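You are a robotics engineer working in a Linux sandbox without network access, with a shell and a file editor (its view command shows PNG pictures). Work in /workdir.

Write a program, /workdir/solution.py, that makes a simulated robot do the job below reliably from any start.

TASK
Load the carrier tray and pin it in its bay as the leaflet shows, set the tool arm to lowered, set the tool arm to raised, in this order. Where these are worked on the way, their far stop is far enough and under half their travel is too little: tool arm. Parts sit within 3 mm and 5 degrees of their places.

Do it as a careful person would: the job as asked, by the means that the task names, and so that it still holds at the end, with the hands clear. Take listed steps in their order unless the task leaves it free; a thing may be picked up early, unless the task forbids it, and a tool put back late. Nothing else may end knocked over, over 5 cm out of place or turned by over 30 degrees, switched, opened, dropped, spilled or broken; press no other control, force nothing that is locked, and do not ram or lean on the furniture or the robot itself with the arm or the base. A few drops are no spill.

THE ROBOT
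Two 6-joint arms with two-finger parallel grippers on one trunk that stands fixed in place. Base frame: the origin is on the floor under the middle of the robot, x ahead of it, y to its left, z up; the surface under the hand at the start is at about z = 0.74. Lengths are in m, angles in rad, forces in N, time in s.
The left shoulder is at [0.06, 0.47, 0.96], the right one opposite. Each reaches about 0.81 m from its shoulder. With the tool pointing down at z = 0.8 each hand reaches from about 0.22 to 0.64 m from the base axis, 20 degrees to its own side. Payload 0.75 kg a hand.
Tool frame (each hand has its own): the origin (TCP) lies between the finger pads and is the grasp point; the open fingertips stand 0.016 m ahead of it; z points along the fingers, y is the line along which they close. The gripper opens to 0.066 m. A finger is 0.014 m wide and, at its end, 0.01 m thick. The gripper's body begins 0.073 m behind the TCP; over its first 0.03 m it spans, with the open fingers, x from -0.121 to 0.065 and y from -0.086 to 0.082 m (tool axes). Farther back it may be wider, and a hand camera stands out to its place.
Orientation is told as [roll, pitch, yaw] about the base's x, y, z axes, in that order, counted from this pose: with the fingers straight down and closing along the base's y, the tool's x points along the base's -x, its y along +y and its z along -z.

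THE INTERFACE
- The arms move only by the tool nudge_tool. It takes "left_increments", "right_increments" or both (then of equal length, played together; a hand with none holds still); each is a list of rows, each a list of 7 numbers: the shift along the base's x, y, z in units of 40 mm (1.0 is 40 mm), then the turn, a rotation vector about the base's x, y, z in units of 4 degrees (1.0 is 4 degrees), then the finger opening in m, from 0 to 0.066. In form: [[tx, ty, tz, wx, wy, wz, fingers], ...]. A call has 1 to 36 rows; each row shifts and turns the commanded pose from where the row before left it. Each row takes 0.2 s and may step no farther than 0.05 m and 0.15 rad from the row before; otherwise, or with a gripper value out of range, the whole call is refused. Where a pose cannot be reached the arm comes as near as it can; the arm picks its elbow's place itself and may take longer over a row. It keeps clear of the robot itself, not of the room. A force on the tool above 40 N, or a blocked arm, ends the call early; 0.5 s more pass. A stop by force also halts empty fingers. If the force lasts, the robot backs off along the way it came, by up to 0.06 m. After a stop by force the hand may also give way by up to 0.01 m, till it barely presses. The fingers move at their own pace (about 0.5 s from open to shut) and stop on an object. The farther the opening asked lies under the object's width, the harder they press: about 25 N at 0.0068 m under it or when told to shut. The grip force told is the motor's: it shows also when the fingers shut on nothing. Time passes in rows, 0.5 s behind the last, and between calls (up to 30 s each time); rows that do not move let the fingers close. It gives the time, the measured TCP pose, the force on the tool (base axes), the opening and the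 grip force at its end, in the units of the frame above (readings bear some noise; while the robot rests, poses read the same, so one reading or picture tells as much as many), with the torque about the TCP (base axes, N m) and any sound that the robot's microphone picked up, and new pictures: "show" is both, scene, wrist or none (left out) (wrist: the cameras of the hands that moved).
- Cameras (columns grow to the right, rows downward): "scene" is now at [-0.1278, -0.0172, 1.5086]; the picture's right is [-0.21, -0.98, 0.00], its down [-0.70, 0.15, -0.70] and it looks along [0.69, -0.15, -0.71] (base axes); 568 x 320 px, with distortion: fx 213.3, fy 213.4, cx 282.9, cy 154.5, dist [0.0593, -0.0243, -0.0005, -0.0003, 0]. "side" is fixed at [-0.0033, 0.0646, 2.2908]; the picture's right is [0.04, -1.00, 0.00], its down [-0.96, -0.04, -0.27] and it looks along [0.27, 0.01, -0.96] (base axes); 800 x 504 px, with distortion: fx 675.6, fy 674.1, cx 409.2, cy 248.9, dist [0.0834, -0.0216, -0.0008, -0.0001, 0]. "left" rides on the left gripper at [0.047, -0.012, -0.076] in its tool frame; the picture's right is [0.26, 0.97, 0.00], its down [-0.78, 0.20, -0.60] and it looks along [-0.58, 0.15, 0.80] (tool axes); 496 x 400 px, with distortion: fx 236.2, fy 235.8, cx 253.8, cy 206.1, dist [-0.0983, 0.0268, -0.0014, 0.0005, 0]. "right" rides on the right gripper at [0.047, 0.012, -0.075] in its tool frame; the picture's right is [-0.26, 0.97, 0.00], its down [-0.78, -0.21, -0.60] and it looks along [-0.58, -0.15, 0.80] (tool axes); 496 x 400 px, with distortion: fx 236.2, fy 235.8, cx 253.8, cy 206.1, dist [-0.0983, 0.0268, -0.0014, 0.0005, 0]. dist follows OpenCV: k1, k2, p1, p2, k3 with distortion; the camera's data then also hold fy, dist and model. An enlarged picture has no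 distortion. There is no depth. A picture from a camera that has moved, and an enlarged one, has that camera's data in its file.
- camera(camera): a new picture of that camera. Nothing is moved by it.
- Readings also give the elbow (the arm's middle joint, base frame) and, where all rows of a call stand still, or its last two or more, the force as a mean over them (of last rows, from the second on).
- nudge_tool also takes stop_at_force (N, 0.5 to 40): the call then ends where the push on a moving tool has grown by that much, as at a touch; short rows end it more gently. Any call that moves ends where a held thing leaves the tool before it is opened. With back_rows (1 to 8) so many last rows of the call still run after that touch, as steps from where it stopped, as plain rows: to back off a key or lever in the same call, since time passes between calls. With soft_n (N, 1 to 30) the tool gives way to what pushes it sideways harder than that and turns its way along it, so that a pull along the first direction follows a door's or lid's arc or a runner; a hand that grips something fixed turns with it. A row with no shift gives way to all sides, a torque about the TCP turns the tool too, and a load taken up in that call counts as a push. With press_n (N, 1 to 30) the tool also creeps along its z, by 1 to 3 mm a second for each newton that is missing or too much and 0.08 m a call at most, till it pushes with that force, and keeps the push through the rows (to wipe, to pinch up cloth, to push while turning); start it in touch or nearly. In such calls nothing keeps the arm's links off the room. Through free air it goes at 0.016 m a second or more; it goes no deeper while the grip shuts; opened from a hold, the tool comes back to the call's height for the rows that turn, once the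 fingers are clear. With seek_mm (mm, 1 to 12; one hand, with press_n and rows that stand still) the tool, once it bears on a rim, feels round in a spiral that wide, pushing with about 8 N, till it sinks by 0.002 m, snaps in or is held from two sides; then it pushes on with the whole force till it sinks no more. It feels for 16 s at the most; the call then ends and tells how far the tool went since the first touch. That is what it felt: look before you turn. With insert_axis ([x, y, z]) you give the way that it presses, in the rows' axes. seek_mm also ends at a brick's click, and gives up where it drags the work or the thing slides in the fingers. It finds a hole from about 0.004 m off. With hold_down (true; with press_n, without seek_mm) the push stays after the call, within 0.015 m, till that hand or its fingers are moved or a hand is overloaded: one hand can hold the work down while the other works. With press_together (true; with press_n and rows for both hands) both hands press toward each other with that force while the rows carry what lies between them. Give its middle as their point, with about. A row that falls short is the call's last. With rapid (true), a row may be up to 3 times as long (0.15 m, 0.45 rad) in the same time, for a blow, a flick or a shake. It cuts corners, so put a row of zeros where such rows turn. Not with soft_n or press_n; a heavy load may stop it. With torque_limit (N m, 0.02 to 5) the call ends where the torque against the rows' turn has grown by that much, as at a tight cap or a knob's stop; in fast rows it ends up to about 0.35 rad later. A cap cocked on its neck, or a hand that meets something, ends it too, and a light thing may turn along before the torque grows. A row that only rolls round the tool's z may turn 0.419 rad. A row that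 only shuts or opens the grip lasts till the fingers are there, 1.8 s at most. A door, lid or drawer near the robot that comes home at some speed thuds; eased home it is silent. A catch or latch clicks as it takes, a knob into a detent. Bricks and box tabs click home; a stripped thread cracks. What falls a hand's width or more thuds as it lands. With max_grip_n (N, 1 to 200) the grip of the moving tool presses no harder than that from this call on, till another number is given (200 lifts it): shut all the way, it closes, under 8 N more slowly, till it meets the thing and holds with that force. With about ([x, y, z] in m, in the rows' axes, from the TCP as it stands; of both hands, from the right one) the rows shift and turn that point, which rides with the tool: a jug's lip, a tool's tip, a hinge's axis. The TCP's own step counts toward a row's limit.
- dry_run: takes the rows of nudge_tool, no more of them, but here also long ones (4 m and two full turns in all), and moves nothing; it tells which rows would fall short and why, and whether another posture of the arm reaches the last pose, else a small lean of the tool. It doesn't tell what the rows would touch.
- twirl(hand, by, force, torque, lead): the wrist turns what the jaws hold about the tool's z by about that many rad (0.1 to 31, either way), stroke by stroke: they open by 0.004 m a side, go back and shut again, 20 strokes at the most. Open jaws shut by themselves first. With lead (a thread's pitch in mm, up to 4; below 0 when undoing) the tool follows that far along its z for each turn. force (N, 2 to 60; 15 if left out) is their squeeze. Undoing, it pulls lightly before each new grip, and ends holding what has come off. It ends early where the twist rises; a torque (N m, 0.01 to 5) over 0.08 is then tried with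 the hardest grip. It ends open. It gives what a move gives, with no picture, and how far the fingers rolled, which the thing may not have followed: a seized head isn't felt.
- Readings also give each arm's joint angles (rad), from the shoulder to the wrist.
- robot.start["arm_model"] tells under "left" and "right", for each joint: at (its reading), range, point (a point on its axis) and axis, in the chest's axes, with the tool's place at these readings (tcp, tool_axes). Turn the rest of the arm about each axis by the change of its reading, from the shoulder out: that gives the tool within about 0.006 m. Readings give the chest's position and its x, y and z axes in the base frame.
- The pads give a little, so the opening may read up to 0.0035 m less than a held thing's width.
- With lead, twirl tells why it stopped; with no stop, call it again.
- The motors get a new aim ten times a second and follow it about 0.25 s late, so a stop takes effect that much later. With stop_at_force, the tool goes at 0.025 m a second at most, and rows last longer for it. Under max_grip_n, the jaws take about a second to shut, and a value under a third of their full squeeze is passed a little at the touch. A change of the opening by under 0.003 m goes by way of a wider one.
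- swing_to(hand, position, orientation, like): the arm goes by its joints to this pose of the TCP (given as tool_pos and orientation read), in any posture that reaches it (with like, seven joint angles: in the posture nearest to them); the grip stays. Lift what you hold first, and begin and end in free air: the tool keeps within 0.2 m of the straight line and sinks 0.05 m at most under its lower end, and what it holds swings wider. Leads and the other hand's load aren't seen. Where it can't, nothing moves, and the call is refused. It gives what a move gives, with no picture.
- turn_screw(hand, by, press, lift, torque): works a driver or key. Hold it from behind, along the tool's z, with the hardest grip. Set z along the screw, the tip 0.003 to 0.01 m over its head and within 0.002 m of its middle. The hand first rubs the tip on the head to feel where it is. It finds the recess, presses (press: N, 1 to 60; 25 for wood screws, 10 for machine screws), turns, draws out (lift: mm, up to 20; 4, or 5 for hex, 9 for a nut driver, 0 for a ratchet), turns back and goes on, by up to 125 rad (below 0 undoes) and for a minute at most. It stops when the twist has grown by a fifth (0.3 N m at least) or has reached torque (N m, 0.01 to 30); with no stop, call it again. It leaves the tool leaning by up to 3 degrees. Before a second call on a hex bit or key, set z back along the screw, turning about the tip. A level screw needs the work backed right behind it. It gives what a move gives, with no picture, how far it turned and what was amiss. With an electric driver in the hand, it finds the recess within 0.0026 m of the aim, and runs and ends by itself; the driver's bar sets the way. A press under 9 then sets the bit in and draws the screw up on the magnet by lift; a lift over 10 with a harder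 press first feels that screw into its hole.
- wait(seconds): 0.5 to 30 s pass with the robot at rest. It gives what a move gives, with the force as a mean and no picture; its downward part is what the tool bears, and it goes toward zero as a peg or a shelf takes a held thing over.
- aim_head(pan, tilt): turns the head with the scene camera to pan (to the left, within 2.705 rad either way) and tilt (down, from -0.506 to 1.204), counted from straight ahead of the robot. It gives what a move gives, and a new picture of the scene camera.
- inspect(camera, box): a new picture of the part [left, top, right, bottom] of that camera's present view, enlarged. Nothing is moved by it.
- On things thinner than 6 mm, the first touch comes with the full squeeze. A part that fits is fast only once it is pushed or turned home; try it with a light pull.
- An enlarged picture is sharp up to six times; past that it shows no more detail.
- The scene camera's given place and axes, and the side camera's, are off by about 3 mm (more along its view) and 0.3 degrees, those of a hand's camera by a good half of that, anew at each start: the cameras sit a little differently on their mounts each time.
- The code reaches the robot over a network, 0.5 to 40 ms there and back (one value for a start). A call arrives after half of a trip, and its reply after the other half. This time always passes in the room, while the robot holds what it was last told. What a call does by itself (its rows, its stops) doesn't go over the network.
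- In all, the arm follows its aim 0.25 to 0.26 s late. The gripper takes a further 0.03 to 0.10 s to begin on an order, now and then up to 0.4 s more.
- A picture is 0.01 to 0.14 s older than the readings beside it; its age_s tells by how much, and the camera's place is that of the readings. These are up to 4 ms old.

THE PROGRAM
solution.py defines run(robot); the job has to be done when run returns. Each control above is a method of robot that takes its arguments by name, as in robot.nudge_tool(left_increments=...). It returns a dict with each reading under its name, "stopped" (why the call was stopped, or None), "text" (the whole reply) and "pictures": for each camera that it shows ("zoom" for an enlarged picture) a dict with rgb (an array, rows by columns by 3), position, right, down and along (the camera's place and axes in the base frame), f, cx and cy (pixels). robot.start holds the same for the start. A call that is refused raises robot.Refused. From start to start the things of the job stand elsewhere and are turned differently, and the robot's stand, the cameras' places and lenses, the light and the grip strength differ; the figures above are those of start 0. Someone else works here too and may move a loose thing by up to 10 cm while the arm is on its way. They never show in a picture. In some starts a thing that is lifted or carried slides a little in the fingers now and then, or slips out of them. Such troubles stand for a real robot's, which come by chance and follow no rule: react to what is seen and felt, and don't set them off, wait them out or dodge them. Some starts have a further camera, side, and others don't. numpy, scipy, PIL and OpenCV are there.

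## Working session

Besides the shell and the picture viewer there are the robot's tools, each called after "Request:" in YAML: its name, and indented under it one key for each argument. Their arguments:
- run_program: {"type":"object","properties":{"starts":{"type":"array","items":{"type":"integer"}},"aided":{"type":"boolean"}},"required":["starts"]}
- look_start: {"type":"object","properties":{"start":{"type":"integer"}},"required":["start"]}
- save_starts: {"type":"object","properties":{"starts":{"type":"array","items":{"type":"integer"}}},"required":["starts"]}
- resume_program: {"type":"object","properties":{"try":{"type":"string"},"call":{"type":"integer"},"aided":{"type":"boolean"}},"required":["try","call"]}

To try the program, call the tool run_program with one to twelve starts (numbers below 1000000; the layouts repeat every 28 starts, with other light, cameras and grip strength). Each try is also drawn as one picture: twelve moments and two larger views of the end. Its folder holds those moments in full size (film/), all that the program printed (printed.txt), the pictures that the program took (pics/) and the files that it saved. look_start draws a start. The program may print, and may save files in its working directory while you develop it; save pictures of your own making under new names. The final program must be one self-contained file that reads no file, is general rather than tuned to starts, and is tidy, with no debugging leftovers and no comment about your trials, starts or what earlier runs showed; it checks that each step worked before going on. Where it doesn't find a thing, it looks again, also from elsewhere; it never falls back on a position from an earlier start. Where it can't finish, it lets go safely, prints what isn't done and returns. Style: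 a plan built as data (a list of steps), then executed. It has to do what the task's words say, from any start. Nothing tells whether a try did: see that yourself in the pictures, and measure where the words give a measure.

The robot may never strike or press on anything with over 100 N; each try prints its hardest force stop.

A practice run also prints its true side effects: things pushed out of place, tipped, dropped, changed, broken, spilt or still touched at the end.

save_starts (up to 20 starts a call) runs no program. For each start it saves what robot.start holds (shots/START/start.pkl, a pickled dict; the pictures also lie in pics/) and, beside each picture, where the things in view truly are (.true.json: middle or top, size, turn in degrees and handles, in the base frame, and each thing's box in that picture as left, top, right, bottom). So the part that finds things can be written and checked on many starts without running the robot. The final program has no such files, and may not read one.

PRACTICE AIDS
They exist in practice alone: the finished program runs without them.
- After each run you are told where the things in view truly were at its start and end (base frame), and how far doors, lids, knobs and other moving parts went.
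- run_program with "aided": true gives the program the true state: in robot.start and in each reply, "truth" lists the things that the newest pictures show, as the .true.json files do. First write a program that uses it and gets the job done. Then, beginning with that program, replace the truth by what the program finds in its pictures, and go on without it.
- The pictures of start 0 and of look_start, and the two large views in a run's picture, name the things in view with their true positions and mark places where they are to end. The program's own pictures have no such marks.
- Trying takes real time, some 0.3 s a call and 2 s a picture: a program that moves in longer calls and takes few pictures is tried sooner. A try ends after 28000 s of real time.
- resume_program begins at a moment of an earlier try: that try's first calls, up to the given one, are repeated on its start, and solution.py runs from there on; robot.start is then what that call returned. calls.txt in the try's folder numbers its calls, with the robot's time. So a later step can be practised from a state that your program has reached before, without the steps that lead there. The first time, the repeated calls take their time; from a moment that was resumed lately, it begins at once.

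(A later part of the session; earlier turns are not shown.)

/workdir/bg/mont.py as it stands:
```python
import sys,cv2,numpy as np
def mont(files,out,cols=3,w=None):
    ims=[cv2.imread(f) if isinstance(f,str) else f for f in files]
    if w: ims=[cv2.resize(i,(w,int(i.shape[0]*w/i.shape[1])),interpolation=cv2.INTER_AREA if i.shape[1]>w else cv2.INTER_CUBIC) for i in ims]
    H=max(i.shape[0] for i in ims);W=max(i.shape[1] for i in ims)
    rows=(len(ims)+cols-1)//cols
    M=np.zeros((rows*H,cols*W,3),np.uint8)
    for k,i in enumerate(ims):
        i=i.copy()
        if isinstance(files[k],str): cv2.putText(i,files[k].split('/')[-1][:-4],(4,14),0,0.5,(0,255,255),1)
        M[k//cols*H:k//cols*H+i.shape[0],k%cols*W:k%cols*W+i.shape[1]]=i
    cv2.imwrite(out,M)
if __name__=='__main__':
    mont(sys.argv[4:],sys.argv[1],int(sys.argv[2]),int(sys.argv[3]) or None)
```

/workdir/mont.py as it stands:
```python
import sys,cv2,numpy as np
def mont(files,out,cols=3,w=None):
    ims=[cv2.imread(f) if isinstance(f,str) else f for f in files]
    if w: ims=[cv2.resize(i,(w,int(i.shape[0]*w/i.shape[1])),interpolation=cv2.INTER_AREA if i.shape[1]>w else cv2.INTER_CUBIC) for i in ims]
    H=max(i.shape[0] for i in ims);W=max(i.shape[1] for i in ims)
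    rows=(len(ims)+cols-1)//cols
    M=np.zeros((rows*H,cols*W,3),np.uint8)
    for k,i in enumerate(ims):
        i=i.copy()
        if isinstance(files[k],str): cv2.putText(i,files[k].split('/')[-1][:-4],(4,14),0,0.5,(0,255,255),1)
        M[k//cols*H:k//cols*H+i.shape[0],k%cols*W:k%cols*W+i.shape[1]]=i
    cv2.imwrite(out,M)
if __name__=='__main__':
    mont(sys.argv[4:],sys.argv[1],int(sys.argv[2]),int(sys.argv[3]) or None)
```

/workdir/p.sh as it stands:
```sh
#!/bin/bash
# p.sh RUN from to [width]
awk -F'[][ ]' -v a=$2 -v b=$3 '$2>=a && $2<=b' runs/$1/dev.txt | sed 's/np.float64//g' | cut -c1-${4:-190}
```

```bash
cd /workdir; sed -n 272,335p src/g_job.py; cat src/f_know.py
```

```text
        """Finds how the load sits in the fingers, in which it may have sunk, tipped or turned. What can't be seen
        is taken to have stayed. Gives False if the load is in sight and still can't be made out."""
        kind, frame, axes = arm.load.kind, arm.tool @ arm.hold, arm.grip_axes
        if not arm.gripping:
            raise Trouble(f"the {kind.name} is no longer held as it was")
        view, tips = view.among(self.room.screens(arm.load)), pose(carry(arm.tool, (0, 0, 0.01)))
        fits = [(view.fit(kind.shape, shift(z=-sunk) @ frame, IN_HAND, (4, 3, 2, 2), axes=axes), 14 * sunk) for sunk in (0, 0.003, 0.006)]
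        fits += [(view.fit(kind.shape, pose(aside * axes[:, 0]) @ frame, IN_HAND, (3, 2, 2), frame, axes), 0.02) for aside in (-MM, MM)]
        match = max(fits, key=lambda fit: fit[0].score - fit[1])[0]
        if match.score < 0.55:
            slips = [shift(z=-sunk) @ spin(axes[:, 1], angle * DEG) for sunk in (0, 0.005, 0.01) for angle in both_ways(0, 4, 8, 13, 19)]
            slips += [spin(frame[:3, 2], angle * DEG) for angle in range(-90, 91, 6) if arm.grasp.swivels]
            other = view.settle(kind.shape, tips @ slips @ inverse(tips) @ frame, SWIVELLED if arm.grasp.swivels else ASKEW_IN_HAND, axes)
            match = other if other.score > max(0.6, match.score + 0.15) else match
        if match.score > 0.5 and match.seen > 0.25:
            arm.hold = inverse(arm.tool) @ match.frame
        return match.score > 0.3 or match.seen < 0.5

    # -- taking and leaving

    @staticmethod
    def close_in(arm, start, goal):
        arm.go(start, goal, pace=0.005)
        arm.approach(goal, 0.005 * unit((goal - start)[:3, 3]), [(0, 0, 0.01)], 0.0014)

    def clasp(self, arm, grasp, thing):
        arm.grip(0.0, 0.0)
        arm.grasp = grasp
        if not arm.gripping:
            self.let_go(arm)
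            raise Trouble(f"the fingers didn't close on the {thing.kind.name}")
        arm.load, arm.hold = thing, inverse(arm.tool) @ thing.frame

    def take(self, hop):
        """Grips a thing after two looks at it. Gives False if it was found so far off that a new plan is needed."""
        room, arm, grasp, thing = self.room, hop.arm, hop.grasp, hop.thing
        self.travel(arm, arm.solve(thing.frame @ grasp.back()), grasp.opening)
        view, expected = arm.look(), thing.frame
        if thing is room.tray:
            self.measure_tray(view, arm)
        else:
            room.revise(view, thing.mark, 0.03, thing)
            thing = room.sighted(thing)
            if not thing:
                room.voids.append(hop.thing.middle)
                raise Trouble(f"the {hop.thing.kind.name} isn't where it was")
        if thing.kind is PIN:       # it looks the same from all sides, so its heading is kept
            thing.frame = thing.frame @ spin(EZ, heading(inverse(thing.frame) @ expected))
        if thing.off(expected) > 0.02 or not np.isfinite(efforts([arm], [thing.frame], [grasp], 0.0, room.obstacles(thing))).all():
            return False
        arm.go(thing.frame @ grasp.back(), thing.frame @ grasp.back(0.5))
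        if thing is room.tray:
            self.measure_tray(arm.look(), arm)
        else:
            self.measure_part(arm, thing)
        self.close_in(arm, thing.frame @ grasp.back(0.5), thing.frame @ grasp.frame)
        self.clasp(arm, grasp, thing)
        room.parts, thing.snug = [part for part in room.parts if part is not thing], False
        return True

    def let_go(self, arm, frame=None):
        """Opens the fingers and backs off. The load is left at this pose, or else where it hangs."""
        thing, grasp = arm.load, arm.grasp
        if thing and frame is None:


# ---------------------------------------------------------------- what is known of the room

LEVEL = (0.02, 0.02, 0.003, 0.02, 0.02, 0.2)        # slack of a thing that stands on a known surface
FLAT = (0.02, 0.02, 0.0001, 0.002, 0.002, 0.2)
FREE = (0.03, 0.03, 0.03, 0.15, 0.15, 0.15)
NEAR = (0.004, 0.004, 0.004, 0.05, 0.05, 0.08)
STANDING, LYING = (0.01, 0.01, 0.004, 0.03, 0.03, 0.2), (0.01, 0.01, 0.0025, 0.07, 0.07, 0.2)
SOCKETED = (0.002, 0.002, 0.005, 0.08, 0.08, 0.05)
BROAD, NARROW = (10, 8, 6, 4, 3, 2, 2), (5, 3, 2, 2)
HEAD_ERRORS = np.r_[[0.004] * 3, [0.006] * 3]
ARM_ERRORS = np.r_[0.025, 0.02, 0.02, [0.055] * 3, [0.008] * 3, [0.002] * 3, [0.0035] * 3]
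RING_MARKS = [(x, y) for y in (195.6, 138.7) for x in (-119.0, -43.5, 32.2)]    # on the leaflet, pocket by pocket
PINNED = shift(y=-0.1416, z=PIN_SEAT)      # the pin's pose in the tray's frame


def colour_at(view, points):
    layers = np.median(view.sample(view.layers, points), axis=0)
    return RED if layers[RED] > 0.2 else BLUE if layers[BLUE] > 0.25 else DARK


def seat(pocket, turned=False):
    """A coil's pose in a pocket, in the tray's frame."""
    return shift(*np.array(POCKETS[pocket]) * MM, SEAT) @ spin(EZ, np.pi * turned)


@dataclass
class Sighting:
    """A landmark as one of the cameras saw it."""
    eye: object
    state: np.ndarray       # what the camera's pose is reckoned from
    thing: Thing
    seen: np.ndarray        # the landmark's pose in the camera's frame
    weights: np.ndarray

    def misfit(self, errors, frame):
        expected, middle = inverse(self.eye.camera(self.state, errors)) @ frame, self.thing.kind.shape.middle
        return self.weights @ np.r_[carry(expected, middle) - carry(self.seen, middle), turn_of(expected @ inverse(self.seen))]


class Room:
    def __init__(self, robot):
        self.head, self.arms = Head(robot), [Arm(robot, "left"), Arm(robot, "right")]
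        self.bay = self.rack = self.leaflet = self.tool_arm = self.tray = None
        self.parts = []         # the coils and the pin
        self.order = []         # for each pocket, the kind of coil and its pose in the tray's frame
        self.voids = []         # places where a part was looked for in vain
        self.sightings, self.surveys = [], 0

    def things(self, without):
        return [thing for thing in (self.bay, self.rack, self.leaflet, self.tool_arm, self.tray, *self.parts)
                if thing and thing not in without]

    def boxes(self, *without):
        """All that an arm has to keep clear of."""
        fixed = SURROUNDINGS + placed(self.bay.frame, TOWER + BACK_OF_BENCH) + ([] if self.surveys else UNSURVEYED)
        return fixed + [box for thing in self.things(without) for box in thing.boxes]

    def obstacles(self, thing):
        """All that an arm has to keep clear of while it moves a thing."""
        return self.boxes(thing, *(self.riders() if thing is self.tray else ()))

    def screens(self, *without):
        """All that may hide something from a camera. The bay's plate lies under the things and is left out."""
        solids = [solid.at(thing.frame) for thing in self.things(without)
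                  for solid in thing.kind.shape.solids[thing is self.bay:]]
        return solids + (solids_of(placed(self.bay.frame, TOWER)) if self.bay else [])

    def on_surface(self, spots):
        """The spots, each set on top of what lies there: the bench, the bay's plate, the rack or the tray."""
        spots = np.c_[spots[:, :2], np.full(len(spots), BENCH)]
        for centre, half in (self.bay.boxes[0], self.rack.boxes[0], self.tray.boxes[1]):
            inside = (np.abs(carry(inverse(centre), spots)[:, :2]) < half[:2]).all(1)
            spots[inside, 2] = centre[2, 3] + half[2]
        return spots

    def rested(self, part):
        """The nearest pose in which a part would rest on what lies under it."""
        rest = max(part.kind.rests, key=lambda rest: rest[0, 2, :3] @ part.frame[2, :3])[0]
        return shift(*part.mark[:2], self.on_surface(part.middle[None])[0, 2]) @ spin(EZ, heading(part.frame)) @ rest

    def sunk(self, kind, frame):
        """Whether a part in this pose would reach into what it ought to rest on."""
        feet = carry(frame, 0.6 * kind.marks[1:])
        return (self.on_surface(feet) - feet)[:, 2].max() > 0.006

    def riders(self):
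        """The parts that are in the tray."""
        return [part for part in self.parts if clearance(self.tray.boxes[1:2], part.frame[None, :3, 3], 0) < 0.002]

    def occupant(self, kind, local):
        frame = self.tray.frame @ local
        return next((part for part in self.parts if part.kind is kind and part.off(frame) < 0.003), None)

    def seated(self):
        """The coils that sit as the leaflet shows."""
        return [coil for coil in itertools.starmap(self.occupant, self.order) if coil]

    def pinned(self):
        return self.occupant(PIN, PINNED)

    def loose(self):
        in_place = self.seated() + [self.pinned()]
        return [part for part in self.parts if part not in in_place]

    def move_tray(self, frame):
        for part in self.riders():
            part.frame = frame @ inverse(self.tray.frame) @ part.frame
        self.tray.frame = frame

    # -- the cameras' errors

    def note(self, eye, state, thing, match):
        camera = eye.camera(state, eye.errors)
        axes = np.kron(np.eye(2), camera[:3, :3].T)
        sight = np.r_[carry(inverse(camera) @ match.frame, thing.kind.shape.middle), 0, 0, 0]
        doubt = 4 * axes @ match.doubt @ axes.T + np.diag(np.repeat([0.0006, 0.0035], 3) ** 2) + 0.005 ** 2 * np.outer(sight, sight)
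        self.sightings.append(Sighting(eye, state, thing, inverse(camera) @ match.frame, np.linalg.inv(np.linalg.cholesky(doubt))))

    def adjust(self):
        """Finds the errors of the arms and cameras, and the landmarks' places, that best explain all sightings."""
        eyes, landmarks = [self.head, *self.arms], list(dict.fromkeys(sighting.thing for sighting in self.sightings))
        scales = np.r_[HEAD_ERRORS, ARM_ERRORS, ARM_ERRORS, np.tile([0.05, 0.05, 0.2], len(landmarks))]

        def unpack(values):
            *errors, moves = np.split(values * scales, (6, 21, 36))
            return dict(zip(eyes, errors)), {thing: thing.frame @ shift(x, y) @ spin(EZ, angle)
                                             for thing, (x, y, angle) in zip(landmarks, moves.reshape(-1, 3))}

        def misfits(values):
            errors, frames = unpack(values)
            return np.concatenate([values] + [each.misfit(errors[each.eye], frames[each.thing]) for each in self.sightings])

        start = np.r_[np.concatenate([eye.errors for eye in eyes]), np.zeros(3 * len(landmarks))] / scales
        errors, frames = unpack(least_squares(misfits, start, loss="soft_l1", f_scale=2.5, ftol=1e-3, max_nfev=12).x)
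        for eye in eyes:
            eye.errors = errors[eye]
        for thing in landmarks:
            thing.frame = frames[thing]

    # -- large things, by the scene camera

    def locate(self, kind, attitudes, spots):
        """Searches the overview for a thing and measures it in an enlarged picture. None if it isn't seen."""
        overview = self.head.overview
        frames = overview.search(kind.sketch, attitudes, spots, 1.0, 6, 0.03)
        for rough in sorted((overview.fit(kind.sketch, frame, LEVEL, (3, 2, 2)) for frame in frames), key=lambda m: -m.score)[:3]:
            thing = Thing(kind, rough.frame)
            view = self.head.look(thing.middle + 1.15 * (thing.corners - thing.middle)).among(self.screens(self.tray, *self.parts))
            match = view.fit(kind.shape, rough.frame, LEVEL, BROAD[2:])
            if match.score > 0.55 and match.seen > 0.5:
                thing.frame = match.frame
                return thing, view
        return None, None

    def landmark(self, kind, attitudes, spots):
        thing, view = self.locate(kind, attitudes, spots)
        if thing:
            self.note(self.head, self.head.told, thing, view.fit(kind.shape, thing.frame, FREE, NARROW))
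            thing.frame = levelled(thing.frame, BENCH)
        return thing

    def find_fixtures(self):
        self.bay = self.bay or self.landmark(BAY, spin(EZ, np.arange(-110, -69, 5) * DEG), grid((0.35, 0.75), (-0.35, 0.35), 0.005, BENCH))
        if not self.bay:
            raise Trouble("the bay isn't in sight")
        self.rack = self.rack or self.landmark(RACK, spin(EZ, heading(self.bay.frame) + np.arange(-10, 11, 5) * DEG),
                                               grid((0.22, 0.7), (-0.6, 0.6), 0.004, BENCH))
        self.tool_arm = Thing(HEAD, self.bay.frame)
        if not self.rack:
            raise Trouble("the rack isn't in sight")

    def read_leaflet(self):
        attitudes = spin(EZ, np.arange(-126, -53, 4) * DEG) @ spin(EX, 60 * DEG)
        self.leaflet, view = self.locate(LEAFLET, attitudes, grid((0.45, 0.85), (-0.65, 0.65), 0.006, BENCH))
        if not self.leaflet:
            raise Trouble("the leaflet isn't in sight")

        def patch(x, y):
            return carry(self.leaflet.frame, np.array([(x + a, y + b, 0) for a in (-3, 0, 3) for b in (-14, -12, 12, 14)]) * MM)

        order = []
        for pocket, (x, y) in enumerate(RING_MARKS):
            ends = [patch(x, y), patch(x - 49, y)]
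            lights = [np.median(view.sample(view.layers[..., BRIGHT], end)) for end in ends]
            if abs(lights[0] - lights[1]) < 0.2:
                raise Trouble("a ring on the leaflet can't be made out")
            turned = lights[1] < lights[0]
            order.append((COILS[colour_at(view, ends[int(turned)])], seat(pocket, turned)))
        self.order = order

    def tray_level(self, frame):
        """The height at which the tray rests in this place."""
        plate, half = self.bay.boxes[0]
        return BENCH + PLATE * (np.abs(carry(inverse(plate) @ frame, (0, -0.01, 0)))[:2] < half[:2]).all()

    def find_tray(self):
        spots = grid((0.2, 0.72), (-0.6, 0.7), 0.007, BENCH + 0.003)
        overview = self.head.overview
        cream = cv2.dilate(overview.stands_out(CREAM, 61), np.ones((5, 5)))
        tray, view = self.locate(TRAY, spin(EZ, np.arange(0, 360, 6) * DEG), spots[overview.sample(cream, spots + TRAY_TOP * EZ) > 0.12])
        if not tray:
            raise Trouble("the tray isn't in sight")
        level = self.tray_level(tray.frame)
        frame = view.fit(TRAY.shape, tray.frame, FLAT, BROAD[2:], prior=levelled(tray.frame, level)).frame
        self.tray = self.tray or Thing(TRAY, frame)
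        self.move_tray(levelled(frame, level))
        return view

    # -- coils and pin

    @staticmethod
    def judged(view, kind, match, expected):
        """The part that a match stands for. A coil counts for nothing if its ring has another colour."""
        right = kind is PIN or colour_at(view, carry(match.frame, RING)) == kind.colour
        askew = np.linalg.norm(match.frame[2, :3] - expected[2, :3])
        return Thing(kind, match.frame, right * match.score * min(1.0, match.seen / 0.45) - 0.3 * max(askew - 0.05, 0))

    def identify(self, view, kind, frame, slack):
        """Fits a part near this pose."""
        match = view.fit(kind.sketch, frame, slack, (5, 4, 3))
        if match.score > 0.4:
            match = view.fit(kind.shape, match.frame, slack, (3, 2, 2), frame)
        return self.judged(view, kind, match, frame)

    def find_again(self, view, part):
        """Fits a known part, from many poses round its own if need be."""
        view, slack = view.among(self.screens(part)), STANDING if part.upright else LYING
        prior = part.frame if part.snug else self.rested(part)
        match = view.fit(part.kind.shape, part.frame, slack, BROAD[2:], prior)
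        if match.score < 0.62 and match.seen > 0.3:
            match = view.settle(part.kind.shape, [match.frame, part.frame, prior], slack, level_axes(view.frame[:3, 0]), prior)
        return self.judged(view, part.kind, match, prior)

    def snap(self, part, local):
        """If a part is seen in the socket at this pose in the tray's frame, the socket tells its pose better than the picture."""
        frame, middle = self.tray.frame @ local, part.kind.shape.middle
        part.snug = bool((np.abs(carry(inverse(frame) @ part.frame, middle) - middle) < (0.0035, 0.0035, 0.004)).all())
        part.frame = frame if part.snug else part.frame
        return part

    def candidates(self, view, spots):
        """All that looks like a coil or the pin, over these spots or in the tray's pockets."""
        spots, found = self.on_surface(spots), []
        spots = spots[view.holds(view.project(spots), -20)]
        if not len(spots):
            return found
        view = view.among(self.screens(*self.parts))
        scale = view.focal[0] / np.linalg.norm(np.median(spots, axis=0) - view.frame[:3, 3]) * MM       # pixels a mm
        for kind in (*COILS.values(), PIN):
            striking = cv2.dilate(view.stands_out(kind.colour, int(35 * scale) | 1), np.ones((int(4 * scale) | 1,) * 2))
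            for attitudes in kind.rests:
                likely = spots[view.sample(striking, spots + carry(attitudes[0], kind.marks[0])) > 0.3]
                slack = STANDING if lean(attitudes[0]) < 0.1 else LYING
                frames = view.search(kind.sketch, attitudes, likely, 1.7 * scale, 10 if kind.colour == DARK else 5, 0.012)
                found += [self.identify(view, kind, frame, slack) for frame in frames if not self.sunk(kind, frame)]
        sockets = [(kind, seat(pocket, turned)) for kind in COILS.values() for pocket in range(len(POCKETS)) for turned in (False, True)]
        for kind, local in sockets + [(PIN, PINNED)]:
            frame = self.tray.frame @ local
            if np.linalg.norm((spots - carry(frame, kind.marks[0]))[:, :2], axis=1).min() < 0.005:
                found.append(self.snap(self.identify(view, kind, frame, SOCKETED), local))
        return found

    def lacking(self, parts):
        """The kinds of part that the job needs beyond these."""
        needed = [kind for kind, _ in self.order] + [PIN]
        known = [part.kind for part in parts] + [arm.load.kind for arm in self.arms if arm.load]
        return [kind for kind in dict.fromkeys(needed) if known.count(kind) < needed.count(kind)]

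    def adopt(self, found, eye, kept=()):
        """Takes the best finds for the parts, leaving out those that merely read the same edges in another way."""
        def merit(part):
            voids = sum(np.linalg.norm(part.middle - void) < 0.012 for void in self.voids)
            return part.score + 0.1 * part.upright + 0.1 * part.snug + 0.2 * part.checked - 0.1 * voids * part.doubtful

        self.parts = list(kept)
        for part in sorted(found, key=merit, reverse=True):
            if merit(part) < 0.55 or (part.kind not in self.lacking(self.parts) and part.score < 0.8):
                continue
            points = carry(part.frame, part.kind.sketch.outline(carry(inverse(part.frame), eye))[0])
            solids = solids_of([(centre, half + 0.0015) for other in self.parts for centre, half in other.boxes])
            if hidden(solids, eye + 1.3 * (points - eye), eye).mean() < 0.45:
                self.parts.append(part)

    def unchanged(self, view, part):
        """Whether a picture leaves it likely that a part is still where it was."""
        match = view.among(self.screens(part)).fit(part.kind.shape, part.frame, NEAR, NARROW)
        return match.seen < 0.25 or (match.score > 0.55 - 0.15 * part.snug and part.off(match.frame) < 0.007)

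    def survey(self):
        """Finds the tray and the parts with the scene camera, tile by tile. The arms have to be out of its way."""
        @cache
        def view_of(tile):
            within = spots[tiles == tile]
            return self.head.look(corners(within.min(0) - (0.03, 0.03, 0), within.max(0) + (0.03, 0.03, 0.06)))

        self.find_tray()
        spots = grid((0.18, 0.74), (-0.66, 0.62), 0.0025, BENCH)
        local = carry(inverse(self.bay.frame), spots)
        spots = spots[(local[:, 1] > BENCH_FRONT) & (local[:, 1] < 0.16)]
        tiles = np.floor((spots[:, :2] - spots[:, :2].min(0)) / (0.24, 0.33)) @ (100, 1)
        self.parts = [part for part in self.parts if self.unchanged(view_of(tiles[np.linalg.norm(spots - part.mark, axis=1).argmin()]), part)]
        if self.lacking(self.parts):
            found = [part for tile in np.unique(tiles) for part in self.candidates(view_of(tile), spots[tiles == tile])]
            self.adopt(found + [part for part in self.parts if part.checked], self.head.told[:3, 3])
        self.surveys += 1

    def revise(self, view, point, radius, sought=None):
        """Takes the parts round a point from a picture of a hand's camera. Of the old ones only the sought one is given up."""
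        spots = point + grid((-radius, radius), (-radius, radius), 0.0025)
        found = [part for part in self.candidates(view, spots[np.linalg.norm(spots - point, axis=1) < radius]) if part.score > 0.58]
        inside = [part for part in self.parts if part is sought or (np.linalg.norm((part.mark - point)[:2]) < radius and not part.snug)]
        for part in inside:
            again = self.find_again(view, part)
            found += [again] if again.score > (0.5 if part.checked or part.score > 0.7 else 0.6) else []
        for part in found:
            part.checked = True
        self.adopt(found, view.frame[:3, 3], [part for part in self.parts if part not in inside])
        for part in inside:
            replaced = any(np.linalg.norm(other.middle - part.middle) < 0.02 for other in self.parts)
            if part is not sought and part.kind in self.lacking(self.parts) and not replaced:
                self.parts.append(part)

    def sighted(self, part):
        """What a hand's camera has found of this part's kind near its place, or None."""
        finds = [other for other in self.parts
                 if other.kind is part.kind and other.checked and np.linalg.norm(other.middle - part.middle) < 0.05]
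        return min(finds, key=lambda other: other.off(part.frame), default=None)

    # -- places to be

    def viewpoints(self, arm, point, distances):
        """The postures from which an arm's camera has a clear sight of a point."""
        attitudes = np.array([spin(EZ, yaw * DEG) @ pose(rotation=POINTING_DOWN) @ spin(EY, tilt * DEG) @ spin(EX, roll * DEG)
                              for yaw in range(0, 360, 30) for tilt in (-15, 5, 25, 45) for roll in (-25, 0, 25)])
        joints = arm.solve(np.vstack([pose(point) @ attitudes @ pose(-carry(arm.mount, (0, -0.12 * far, far))) for far in distances]))
        joints = joints[strain(joints) < 0.8]
        joints = joints[clearance(self.boxes(), *arm.balls(joints, WIDE)) > 0.015]
        eyes, solids = arm.camera(joints, arm.errors)[:, :3, 3], solids_of(placed(self.bay.frame, TOWER) + self.tool_arm.boxes + self.leaflet.boxes)
        return joints[~hidden(solids, eyes, point)]

    def free_places(self, thing, avoid):
        """Poses on the bench or the bay's plate where there is room for a thing: upright, or lying if it lies now."""
        spots = self.on_surface(carry(self.bay.frame, grid((-0.48, 0.49), (-0.25, 0.0), 0.04)))
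        attitudes = [spin(EZ, np.arange(0, 360, 30) * DEG)]
        attitudes += [rest[::5] for rest in thing.kind.rests[1:] if rest[0, 2, :3] @ thing.frame[2, :3] > 0.8]
        spots = spots[spots[:, 2] < BENCH + 1.5 * PLATE]
        frames, levels = (pose(spots)[:, None] @ np.vstack(attitudes)).reshape(-1, 4, 4), spots[:, 2:].repeat(sum(map(len, attitudes)), 0)
        balls = carried(thing.kind.balls, np.eye(4))
        centres = balls[:, :3] @ frames[:, :3, :3].swapaxes(1, 2) + frames[:, None, :3, 3]
        free = clearance(self.boxes(thing, *self.riders()) + list(avoid), centres + 0.016 * EZ, balls[:, 3]) > 0.009
        for aside in corners((-0.022, -0.022), (0.022, 0.022)):
            probes = centres.reshape(-1, 3) + (*aside, 0)
            level = self.on_surface(probes)[:, 2] - 10 * (carry(inverse(self.bay.frame), probes)[:, 1] < BENCH_FRONT)
            free &= (np.abs(level.reshape(len(frames), -1) - levels) < 0.003).all(1)
        others = [box for part in self.parts if part is not thing for box in part.boxes]
        return frames[free & (clearance(others, centres, balls[:, 3]) > 0.025 if others else True)]
```

```bash
cd /workdir; cat hooks.py; cat dv.py; cat sh.py
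```

```text
class _Stop(Exception): pass
def _f(F): return f"[{F[0,3]*1e3:.1f} {F[1,3]*1e3:.1f} {F[2,3]*1e3:.1f}|{' '.join(f'{x:.1f}' for x in turn_of(F)/DEG)}]"
def _wrap(cls,name,after=None,before=None):
    g=getattr(cls,name)
    def w(*a,**k):
        if before: before(*a,**k)
        r=g(*a,**k)
        if after: after(r,*a,**k)
        return r
    setattr(cls,name,w)
_plan=plan; _TR=[]
def plan(job):
    globals()['JOB']=job
    steps=_plan(job)
    for st in steps:
        def act(st=st,g=st.act):
            if STOP_AT and st.name.startswith(STOP_AT): raise _Stop
            say('STEP',st.name,st.patience)
            try: g()
            except Exception as e:
                say('TROUBLE',e); _TR.append(str(e))
                if _TR.count(str(e))>=3 or len(_TR)>7: print('DEV STOP',e); raise _Stop
                raise
        st.act=act
    return steps
def _parts(r,room,*a,**k): say('  parts',[(p.kind.name[:3],round(p.score,2),'c'*p.checked+'s'*p.snug,(p.middle*1e3).round().astype(int).tolist(),round(lean(p.frame)/DEG)) for p in room.parts])
_wrap(Room,'survey',_parts); _wrap(Room,'revise',_parts)
_wrap(Room,'find_tray',lambda r,room: say('  tray',_f(room.tray.frame),'in bay',_f(inverse(room.bay.frame)@room.tray.frame)))
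_wrap(Room,'note',lambda r,room,eye,state,thing,m: say('  note',thing.kind.name,round(m.score,2),round(m.seen,2),'moved',_f(inverse(thing.frame)@m.frame)))
_wrap(Job,'calibrate',lambda r,job,arm: say('  errors',arm.errors*1e3,job.room.head.errors*1e3,'misfits',np.array([np.linalg.norm(s.misfit(s.eye.errors,s.thing.frame)) for s in job.room.sightings])))
_wrap(Job,'move',before=lambda job,h,rim=None: say('  hop',h.thing.kind.name,h.arm.name,'final' if h.final else 'relay',round(h.cost,1),'from',_f(h.thing.frame),'to',_f(h.goal),'lean',round(180-lean(h.grasp.frame)/DEG),'w',h.grasp.width,'gc',round(h.grasp.cost,2)))
_wrap(Arm,'grip',lambda r,arm,*o: say('  grip',o[-1],'gap',round(arm.gap*1e3,1)))
_go=Arm.go
def _go2(arm,*stops,**k):
    _go(arm,*stops,**k); say('    go miss',(arm.tool[:3,3]-stops[-1][:3,3])*1e3,turn_of(arm.tool@inverse(stops[-1]))/DEG,'F',arm.force)
Arm.go=_go2
_fit=View.fit
def _fit2(v,shape,frame,*a,**k):
    m=_fit(v,shape,frame,*a,**k); globals()['_LAST']=(m,frame); return m
View.fit=_fit2
def _m(tag):
    m,f=_LAST; say('   ',tag,round(m.score,2),round(m.seen,2),'moved',_f(inverse(f)@m.frame))
_settle=View.settle
def _settle2(v,shape,frames,*a):
    m=_settle(v,shape,frames,*a); globals()['_LAST']=(m,frames[0]); return m
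View.settle=_settle2
_wrap(Job,'measure',lambda r,job,v,arm,t,*a: _m('measure '+t.kind.name))
_fo=Arm.follow
def _fo2(arm,path,learn=True):
    _fo(arm,path,learn)
    if _sys._getframe(1).f_code.co_name=='approach': say('    approach miss',(arm.tool[:3,3]-arm.frames(path[-1])[1][:3,3])*1e3,'joints',(arm.joints-path[-1])*1e3)
Arm.follow=_fo2
_mt=Job.measure_tray
def _mt2(job,v,arm):
    f=job.room.tray.frame; _mt(job,v,arm); m=v.among(job.room.screens(job.room.tray)+([s.at(arm.tool@arm.hold) for s in arm.load.kind.shape.solids] if arm.load else [])).fit(TRAY.shape,job.room.tray.frame,(1e-5,)*6,(2,))
    say('    tray',round(m.score,2),round(m.seen,2),'moved',_f(inverse(f)@job.room.tray.frame),*(('load in tray',_f(inverse(job.room.tray.frame)@arm.tool@arm.hold)) if arm.load else ()))
Job.measure_tray=_mt2
_mh=Job.measure_hold
def _mh2(job,v,arm):
    h=arm.hold; r=_mh(job,v,arm); m=v.among(job.room.screens(arm.load)).fit(arm.load.kind.shape,arm.tool@arm.hold,(1e-5,)*6,(2,))
    say('    hold',round(m.score,2),round(m.seen,2),'moved',_f(inverse(h)@arm.hold),'vs grasp',_f(arm.grasp.frame@arm.hold)); return r
Job.measure_hold=_mh2
_wrap(Job,'tool_arm_depth',lambda r,job: say('  depth',round(r*1e3,1)))
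_VF=open('views.pk','wb')
def _dump(v,eye):
    room=JOB.room
    _pk.dump(dict(i=len(_LOG)-1,eye=eye,frame=v.frame,solids=[(s.points,s.planes) for s in v.solids],things=[(t.kind.name,t.frame,t.score,t.checked) for t in room.things(())],
        arms=[dict(tool=a.tool,gap=a.gap,load=a.load and a.load.kind.name,hold=a.hold,joints=a.joints,errors=a.errors) for a in room.arms],head=room.head.errors),_VF); _VF.flush()
_wrap(Arm,'look',lambda v,arm,*a: _dump(v,arm.name)); _wrap(Head,'view',lambda v,h,p: _dump(v,'scene'))
from lib import *
import pickle
from mont import mont
np.set_printoptions(precision=2,suppress=True,linewidth=200)
def load(d): return pickle.load(open(f'runs/{d}/log.pkl','rb'))
def draw(view,items,s=2,crop=None,gamma=.8,text=''):
    im=(255*(view.rgb[...,::-1]/255.)**gamma).astype(np.uint8)
    im=cv2.resize(im,None,fx=s,fy=s,interpolation=cv2.INTER_CUBIC); allp=[]
    for it in items:
        shape,frame=it[:2]; col=it[2] if len(it)>2 else (0,255,0)
        _,px,n,k=view.outline(shape,frame); px=px*s+(s-1)/2; allp.append(px)
        for p in px: cv2.circle(im,tuple(np.int32(p*16)),14,col,-1,cv2.LINE_AA,4)
    if crop is not None and len(np.vstack(allp)):
        p=np.vstack(allp); a=np.maximum(p.min(0)-crop,0).astype(int); b=(p.max(0)+crop).astype(int); im=im[a[1]:b[1],a[0]:b[0]].copy()
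    cv2.putText(im,text,(3,12),0,.45,(0,255,255),1)
    return im
def tpose(t,base=None):
    R=turn(EZ*t.get('yaw',0)*DEG); c=np.array(t['centre'])
    if t['name']=='carrier tray': return pose(c+R@[0,.057,-.018],R)
    if t['name']=='sample coil': return pose(np.r_[c[:2],t['foot_top_z'][0]],R)
    if t['name']=='index pin': return pose(np.r_[c[:2],t['foot_top_z'][0]],R)
    if t['name']=='tool arm': return pose([c[0],c[1]+.021,.74],turn(-EZ*np.pi/2))
def rough(v,shape,T,rad=60,blur=2,yaws=(0,),step=2):
    best=(-9,None); g=np.mgrid[-rad:rad+1:step,-rad:rad+1:step].reshape(2,-1).T
    for y in yaws:
      for sc in (.9,1,1.1):
        F=T@spin(EZ,y*DEG); m=carry(F,shape.middle); F=pose((m-v.frame[:3,3])*(sc-1))@F
        _,px,n,k=v.outline(shape,F,False); a=v.agreement(px,n,k,g,blur); i=a.argmax()
        if a[i]>best[0]: best=(a[i],v.swung(F,shape.middle,v.project(carry(F,shape.middle))+g[i]))
    return best
LOOSE=[.03]*3+[.2]*3
def allpk(f):
    out=[]
    with open(f,'rb') as h:
        try:
            for _ in range(5000): out.append(pickle.load(h))
        except Exception: pass
    return out
KINDS={k.name:k for k in [*COILS.values(),PIN,TRAY,HEAD,BAY,RACK,LEAFLET]}
class Try:
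    def __init__(s,d):
        import glob,os
        d=glob.glob(f'runs/*{d}')[0]; s.log=allpk(d+'/log.pk'); s.views={v['i']:v for v in allpk(d+'/views.pk')} if os.path.exists(d+'/views.pk') else {}
        s.start=dict(s.log[0][2]); s.start['pictures']={k:s.dec(p) for k,p in s.start['pictures'].items()}
    def dec(s,p): return {**p,'rgb':cv2.imdecode(np.frombuffer(p['rgb'],np.uint8),1)}
    def pic(s,i): return s.dec(list(s.log[i][2]['pictures'].values())[0])
    def view(s,i):
        w=s.views[i]; return View(s.pic(i),w['frame'],[Solid(*x) for x in w['solids']])
    def room(s,i):
        w=s.views[i]; R=Room(s); R.surveys=1; R.head.errors=w['head']
        for n,f,sc,ch in w['things']:
            t=Thing(KINDS[n],f,sc,ch); a={'bay':'bay','rack':'rack','leaflet':'leaflet','tool arm':'tool_arm','tray':'tray'}.get(n)
            setattr(R,a,t) if a else R.parts.append(t)
        for a,d in zip(R.arms,w['arms']):
            a.joints,a.errors,a.gap,a.hold,a.margin=d['joints'],d['errors'],d['gap'],d['hold'],0; a.load=d['load'] and Thing(KINDS[d['load']],a.tool@a.hold)
        R.order=[(COILS[c],seat(k)) for k,c in enumerate((RED,DARK,BLUE,BLUE,RED,DARK))]
        return R
    def truth(s,i): return s.log[i][2].get('truth')
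    def show(s,i,sc=1):
        R=s.room(i); v=s.view(i); it=[(t.kind.shape,t.frame) for t in R.things(())]+[(a.load.kind.shape,a.load.frame,(255,0,255)) for a in R.arms if a.load]
        return draw(v,it,sc,text=str(i))
from dv import *
import sys
T=Try(sys.argv[1]); ids=eval(sys.argv[2]); ids=[i for i in ids if i in T.views]
ims=[T.show(i,1) for i in ids]
ims=[cv2.resize(im,(496,400)) for im in ims]
cols=int(sys.argv[3]) if len(sys.argv)>3 else 3
while len(ims)%cols: ims.append(ims[0]*0)
cv2.imwrite('pics/m.png',np.vstack([np.hstack(ims[k:k+cols]) for k in range(0,len(ims),cols)])); print(ids)
```

```bash
cd /workdir; ./p.sh 023_start8 415 465 260 | grep -v "go miss" | grep -v approach; rm -f pics/m.png; python3 sh.py 023_start8 "[398,420,421,422,423,451]" 3
```

```text
[415 1111s]   depth 2.3
[415 1111s] STEP withdraw and check 2
[417 1113s]   grip 0.036 gap 36.1
[421 1120s]   tray [502.7 -2.1 750.0|0.0 0.0 -89.9] in bay [-0.1 -1.1 10.0|0.0 0.0 0.2]
[424 1123s]   parts [('bla', 0.87, 'cs', [525, -10, 792], 0), ('bla', 0.86, 'cs', [481, -71, 792], 0), ('blu', 0.85, 'cs', [481, 51, 792], 0), ('red', 0.85, 'cs', [525, 51, 792], 0), ('blu', 0.82, 'cs', [525, -71, 792], 0), ('red', 0.81, 'cs', [481, -10, 792],
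[425 1124s]   depth 2.6
[425 1124s] STEP pin the tray 6
[425 1125s]   hop pin right final 2.8 from [359.2 -2.2 743.9|1.1 0.1 149.9] to [361.1 -2.3 741.0|0.0 0.0 150.1] lean 30 w 0.02 gc 0.2
[428 1133s]   parts [('bla', 0.87, 'cs', [525, -10, 792], 0), ('bla', 0.86, 'cs', [481, -71, 792], 0), ('blu', 0.85, 'cs', [481, 51, 792], 0), ('red', 0.85, 'cs', [525, 51, 792], 0), ('blu', 0.82, 'cs', [525, -71, 792], 0), ('red', 0.81, 'cs', [481, -10, 792],
[430 1135s]     measure pin 0.82 0.88 moved [1.1 0.7 1.4|-0.2 -0.0 0.4]
[435 1141s]   grip 0.0 gap 18.5
[437 1143s]     hold 0.86 0.44 moved [0.1 0.0 1.0|-0.2 -0.0 0.0] vs grasp [0.0 -0.1 1.8|-0.1 0.2 0.2]
[439 1146s]     hold 0.85 0.46 moved [0.2 -0.1 -0.2|-0.0 -0.0 -0.0] vs grasp [0.3 -0.2 1.6|-0.2 0.2 0.2]
[439 1146s]     tray 0.72 0.17 moved [-0.3 -3.2 1.4|-0.3 -0.0 1.2] load in tray [-2.1 -140.3 29.9|0.7 -0.7 -121.1]
[441 1148s]     hold 0.87 0.46 moved [0.1 0.3 0.1|-0.2 -0.0 -0.0] vs grasp [0.3 0.1 1.7|-0.4 0.2 0.2]
[441 1150s]     tray 0.65 0.15 moved [-0.1 -0.3 0.5|0.0 0.1 0.1] load in tray [-0.2 -139.3 18.0|-0.0 0.8 -120.3]
[444 1154s]     hold 0.88 0.46 moved [-0.2 0.1 -0.1|-0.1 -0.0 -0.0] vs grasp [0.1 0.2 1.6|-0.4 0.2 0.2]
[444 1157s]     tray 0.62 0.15 moved [-0.4 0.1 -0.6|-0.0 -0.0 0.0] load in tray [0.8 -142.2 15.9|-0.4 0.2 -120.0]
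[450 1165s]   grip 0.036 gap 36.2
[452 1169s]     tray 0.6 0.29 moved [0.4 -0.7 1.2|0.0 -0.0 -1.2]
[452 1170s]     measure pin 0.75 0.71 moved [-2.4 -4.0 -0.7|-0.4 1.3 -0.4]
[452 1170s] TROUBLE the pin doesn't sit right
[452 1170s] STEP survey the bench 6
[456 1180s]   tray [502.1 -1.6 750.0|0.0 0.0 -89.6] in bay [-0.6 -1.7 10.0|0.0 0.0 0.5]
[459 1183s]   parts [('bla', 0.87, 'cs', [524, -9, 792], 0), ('bla', 0.86, 'cs', [481, -71, 792], 0), ('blu', 0.85, 'cs', [480, 51, 792], 0), ('red', 0.85, 'cs', [524, 51, 792], 0), ('blu', 0.82, 'cs', [525, -70, 792], 0), ('red', 0.81, 'cs', [480, -10, 792], 
[459 1183s] STEP withdraw and check 2
[461 1188s]   tray [502.1 -1.6 750.0|0.0 0.0 -89.6] in bay [-0.5 -1.7 10.0|0.0 0.0 0.5]
[464 1191s]   parts [('bla', 0.87, 'cs', [524, -9, 792], 0), ('bla', 0.86, 'cs', [481, -71, 792], 0), ('blu', 0.85, 'cs', [480, 51, 792], 0), ('red', 0.85, 'cs', [524, 51, 792], 0), ('blu', 0.82, 'cs', [525, -70, 792], 0), ('red', 0.81, 'cs', [480, -10, 792], 
[465 1192s]   depth 2.5
[465 1192s] END
[398, 420, 421, 422, 423, 451]
```

```bash
cd /workdir; cat src/a_head.py src/c_vision.py
```

```text
"""Loads the carrier tray, pins it in its bay and works the tool arm down and up."""
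import copy
import itertools
from collections import Counter
from dataclasses import dataclass, replace
from functools import cache, partial
from typing import Callable

import cv2
import numpy as np
from scipy.optimize import least_squares
from scipy.spatial import ConvexHull
from scipy.spatial.transform import Rotation

MM = 0.001
DEG = np.pi / 180
EX, EY, EZ = np.eye(3)


class Trouble(Exception):
    """A step didn't work; the message says what was seen or felt."""


# ---------------------------------------------------------------- rigid motions

def turn(vectors):
    return Rotation.from_rotvec(np.reshape(vectors, (-1, 3))).as_matrix().reshape(np.shape(vectors) + (3,))


def turn_of(matrix):
    return Rotation.from_matrix(matrix[:3, :3]).as_rotvec()


def pose(position=(0, 0, 0), rotation=np.eye(3)):
    out = np.zeros(np.broadcast_shapes(np.shape(position)[:-1], np.shape(rotation)[:-2]) + (4, 4))
    out[..., :3, :3], out[..., :3, 3], out[..., 3, 3] = rotation, position, 1
    return out


def shift(x=0.0, y=0.0, z=0.0):
    return pose((x, y, z))


def spin(axis, angles):
    return pose(rotation=turn(np.multiply.outer(angles, axis)))


def motion(vector):
    return pose(vector[:3], turn(vector[3:]))


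def inverse(frame):
    return pose(-frame[:3, :3].T @ frame[:3, 3], frame[:3, :3].T)


def carry(frame, points):
    return np.asarray(points) @ frame[:3, :3].T + frame[:3, 3]


def unit(vectors):
    return vectors / (np.linalg.norm(vectors, axis=-1, keepdims=True) + 1e-12)


def heading(frame):
    return np.arctan2(frame[1, 0], frame[0, 0])


def lean(frame):
    return np.arccos(np.clip(frame[2, 2], -1, 1))


def apart(a, b, point=(0, 0, 0)):
    """How far a point of a thing moves between two of its poses, and the angle between them."""
    return np.linalg.norm(carry(a, point) - carry(b, point)), np.linalg.norm(turn_of(inverse(a) @ b))


def between(a, b, share):
    return pose(a[:3, 3] + share * (b[:3, 3] - a[:3, 3]), turn(share * turn_of(b @ inverse(a))) @ a[:3, :3])


def corners(low, high):
    return np.array(list(itertools.product(*zip(low, high))), float)


def grid(xs, ys, step, z=0.0):
    return np.array(list(itertools.product(np.arange(*xs, step), np.arange(*ys, step), [z])))


def level_axes(sideways):
    """Three directions as columns: level across this direction, along it, and upward."""
    across = unit(np.cross(sideways, EZ))
    return np.c_[across, sideways, np.cross(across, sideways)]


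def levelled(frame, z):
    return shift(*frame[:2, 3], z) @ spin(EZ, heading(frame))


# ---------------------------------------------------------------- finding shapes in pictures

@dataclass
class Match:
    frame: np.ndarray       # the thing's pose
    score: float            # the share of its visible outline that lies on edges of the picture
    seen: float             # the share of its outline that is in view
    doubt: np.ndarray       # the covariance of the pose's shift and turn


def frame_of(picture):
    """The camera's pose as it is told with a picture."""
    axes = np.array([picture["right"], picture["down"], picture["along"]]).T
    return pose(picture["position"], Rotation.from_matrix(axes).as_matrix())


class View:
    """A picture with its camera's pose, and the solids that may stand in the way."""

    def __init__(self, picture, frame, solids=()):
        self.frame = frame
        self.focal = np.array([picture["f"], picture.get("fy", picture["f"])])
        self.centre = np.array([picture["cx"], picture["cy"]])
        self.bend = np.array(picture.get("dist", [0, 0]))[:2]
        self.rgb, self.solids = picture["rgb"], list(solids)
        self.size = np.array(self.rgb.shape[1::-1])
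        red, green, blue = cv2.GaussianBlur(self.rgb.astype(np.float32), (0, 0), 0.7).transpose(2, 0, 1)
        total = red + green + blue + 45
        light = 0.55 * total ** 0.3
        self.layers = np.dstack([-light, 1.8 * (red - green) / total, 3.0 * (blue - green) / total,
                                 3.0 * (red - blue) / total, light, light])

    def among(self, solids):
        view = copy.copy(self)
        view.solids = self.solids + solids
        return view

    def box_round(self, points, least):
        """The part of the picture, at least so wide, that holds these points."""
        pixels = self.project(points)
        half = self.size / 2 * np.clip((np.ptp(pixels, axis=0) / self.size).max(), least / self.size[0], 1)
        centre = ((pixels.min(0) + pixels.max(0)) / 2).clip(half, self.size - half)
        return np.r_[centre - half, centre + half].round().astype(int).tolist()

    def project(self, points):
        local = carry(inverse(self.frame), points)
        flat = local[..., :2] / np.maximum(local[..., 2:], 1e-3)
        square = np.minimum((flat ** 2).sum(-1, keepdims=True), 3.0)
        return self.centre + self.focal * flat * (1 + self.bend[0] * square + self.bend[1] * square ** 2)

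    def rays(self, pixels):
        flat = target = (np.asarray(pixels, float) - self.centre) / self.focal
        for _ in range(5):
            square = (flat ** 2).sum(-1, keepdims=True)
            flat = target / (1 + self.bend[0] * square + self.bend[1] * square ** 2)
        return unit(np.concatenate([flat, np.ones_like(flat[..., :1])], -1) @ self.frame[:3, :3].T)

    def on_level(self, pixels, z):
        rays = self.rays(pixels)
        return self.frame[:3, 3] + rays * (z - self.frame[2, 3]) / np.minimum(rays[..., 2:], -0.05)

    def holds(self, pixels, margin=2):
        return ((pixels >= margin) & (pixels < self.size - 1 - margin)).all(-1)

    def outline(self, shape, frame, clip=True):
        """A shape's visible outline: points in the room, pixels, outward normals in the picture, kinds."""
        eye = self.frame[:3, 3]
        points, along, out, kinds = shape.outline(carry(inverse(frame), eye))
        points, along, out = carry(frame, points), along @ frame[:3, :3].T, out @ frame[:3, :3].T
        pixels = self.project(points)
        normals = unit(self.project(points + along * 1e-4) - pixels)[:, ::-1] * (1, -1)
        normals *= np.sign((normals * (self.project(points + out * 1e-4) - pixels)).sum(1, keepdims=True))
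        keep = self.holds(pixels) if clip else np.ones(len(points), bool)
        if clip and keep.any():
            keep[keep] = ~hidden(self.solids, points[keep], eye)
        return points[keep], pixels[keep], normals[keep], kinds[keep]

    def edges_near(self, pixels, normals, kinds, reach):
        """The offset of the best edge along each normal, and its strength from 0 to 1."""
        steps = np.arange(-reach - 1, reach + 1.01, 0.5)
        spots = (pixels[:, None] + normals[:, None] * steps[:, None]).astype(np.float32)
        profile = np.zeros(spots.shape[:2], np.float32)
        for kind in np.unique(kinds):
            rows = kinds == kind
            profile[rows] = cv2.remap(np.ascontiguousarray(self.layers[..., kind]), spots[rows], None,
                                      cv2.INTER_LINEAR, borderMode=cv2.BORDER_REPLICATE)
        fall = profile[:, :-2] - profile[:, 2:]
        fall = np.where((kinds == ANY)[:, None], np.abs(fall), fall)
        before, here, after = fall[:, :-2], fall[:, 1:-1], fall[:, 2:]
        steps = steps[2:-2]
        merit = np.where((here >= before) & (here > after), np.maximum(here, 0), 0) * np.exp(-0.5 * (steps / reach) ** 2)
        best, rows = merit.argmax(1), np.arange(len(pixels))
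        before, here, after = before[rows, best], here[rows, best], after[rows, best]
        offsets = steps[best] + 0.25 * np.clip((after - before) / np.maximum(2 * here - before - after, 1e-6), -1, 1)
        here = np.where(merit[rows, best] > 0, here, 0)
        return offsets, here ** 2 / (here ** 2 + 0.025 ** 2)

    def sample(self, image, points):
        pixels = np.rint(self.project(points)).astype(int).clip(0, self.size - 1)
        return image[pixels[..., 1], pixels[..., 0]]

    def stands_out(self, kind, width):
        """How much each pixel has more of this kind than what lies around it."""
        return cv2.morphologyEx(np.ascontiguousarray(self.layers[..., kind]), cv2.MORPH_TOPHAT, np.ones((width, width)))

    def slopes(self, blur):
        """The direction in which each layer rises, as complex numbers no longer than 1."""
        soft = cv2.GaussianBlur(self.layers, (0, 0), blur)
        slope = (np.gradient(soft, axis=1) + 1j * np.gradient(soft, axis=0)).astype(np.complex64)
        slope[[0, -1]] = slope[:, [0, -1]] = 0
        return slope / np.sqrt(np.abs(slope) ** 2 + (0.025 / blur) ** 2)

    def search(self, shape, attitudes, spots, blur, count=1, spacing=0.01):
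        """Tries the shape in every attitude at every spot, and gives the best poses that lie apart."""
        if not len(spots):
            return []
        slopes, middle = self.slopes(blur), spots.mean(0)
        outlines = [self.outline(shape, pose(middle) @ attitude, clip=False) for attitude in attitudes]
        points, _, normals, kinds = (np.concatenate(part) for part in zip(*outlines))
        inward = (-normals[:, 0] + 1j * normals[:, 1]).astype(np.complex64)
        sizes = np.array([len(outline[0]) for outline in outlines])
        pixels = self.project(spots)
        cells = np.unique(pixels // (0.04 * self.focal), axis=0, return_inverse=True)[1].ravel()
        merits = np.zeros((len(spots), len(attitudes)), np.float32)
        for cell in range(cells.max() + 1):
            rows = np.flatnonzero(cells == cell)
            centre = spots[rows].mean(0)
            drawn = np.rint(self.project(points - middle + centre)).astype(np.int32)
            moved = np.rint(pixels[rows] - self.project(centre)).astype(np.int32)[:, None]
            across, down = ((drawn[:, k] + moved[..., k]).clip(0, self.size[k] - 1) for k in (0, 1))
            fall = (slopes.take((down * self.size[0] + across) * slopes.shape[2] + kinds) * inward).real
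            merits[rows] = np.add.reduceat(np.where(kinds == ANY, np.abs(fall) - 0.2, fall), sizes.cumsum() - sizes, 1) / sizes
        found, axes = [], np.array(attitudes)[:, :3, :3]
        while len(found) < count and merits.max() > 0.2:
            row, column = np.unravel_index(merits.argmax(), merits.shape)
            found.append(pose(spots[row]) @ attitudes[column])
            alike = (axes * axes[column]).sum((1, 2)) > 1 + 2 * np.cos(20 * DEG)
            merits[np.ix_(np.linalg.norm(spots - spots[row], axis=1) < spacing, alike)] = 0
        return found

    def fit(self, shape, frame, slack, reaches=(6, 4, 3, 2, 2), prior=None, axes=None):
        """Moves a shape onto the picture's edges. slack: how far it may be off the prior (m, rad), along the axes."""
        prior = frame if prior is None else prior
        axes = np.eye(3) if axes is None else axes
        stiffness = np.kron(np.eye(2), axes.T) / np.array(slack)[:, None]
        grain = max(1.0, self.focal[0] / 900)
        for reach in reaches:
            points, pixels, normals, kinds = self.outline(shape, frame)
            if len(points) < 8:
                return Match(frame, 0.0, 0.0, np.eye(6))
            offsets, strength = self.edges_near(pixels, normals, kinds, round(reach * grain))
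            middle = carry(frame, shape.middle)
            pull = np.stack([((self.project(points + axis * 1e-5) - pixels) * normals).sum(1) / 1e-5 for axis in np.eye(3)], 1)
            rates = np.c_[pull, np.cross(points - middle, pull)]
            away = stiffness @ np.r_[middle - carry(prior, shape.middle), turn_of(frame @ inverse(prior))]
            step = np.zeros(6)
            for spread in np.array([0.8, 0.5, 0.35, 0.3]) * reach * grain:
                weights = strength / (1 + ((offsets - rates @ step) / spread) ** 2) ** 2
                doubt = np.linalg.inv((rates.T * weights) @ rates + stiffness.T @ stiffness)
                step = doubt @ ((rates.T * weights) @ offsets - stiffness.T @ away)
            frame = pose(middle + step[:3], turn(step[3:])) @ pose(-middle) @ frame
        misses = (offsets - rates @ step) / grain
        whole = len(self.outline(shape, frame, clip=False)[0])
        return Match(frame, float(np.mean(strength * np.exp(-0.5 * misses ** 2))), len(points) / whole, doubt)

    def settle(self, shape, frames, slack, axes, prior=None):
        """Fits a shape from these poses, and then from poses round the best, lest it stay on a neighbouring edge."""
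        def best_of(starts, *rivals):
            matches = [*rivals, *(self.fit(shape, start, slack, (3, 2, 2, 2), prior, axes) for start in starts)]
            return max(matches, key=lambda match: match.score)

        best = best_of(frames[:1])
        if best.score < 0.6:
            best = best_of(frames[1:], best)
        for size in (4, 2, 1, 1) if best.score < 0.6 else (1.5, 1):
            if best.score < 0.75:
                middle, side = carry(best.frame, shape.middle), axes[:, 1]
                sight = unit(middle - self.frame[:3, 3])
                ways = np.zeros((4, 6))
                ways[:3, :3], ways[3, 3:] = MM * np.array([0.5 * np.cross(sight, side), sight, 0.4 * side]), 2 * DEG * side
                mixes = np.vstack([np.eye(4), -np.eye(4), corners((-1, -1, 0, -1), (1, 1, 0, 1))[[0, 1, 4, 5, 8, 9, 12, 13]]])
                best = best_of([pose(middle) @ motion(size * mix @ ways) @ pose(-middle) @ best.frame for mix in mixes], best)
        return best
```

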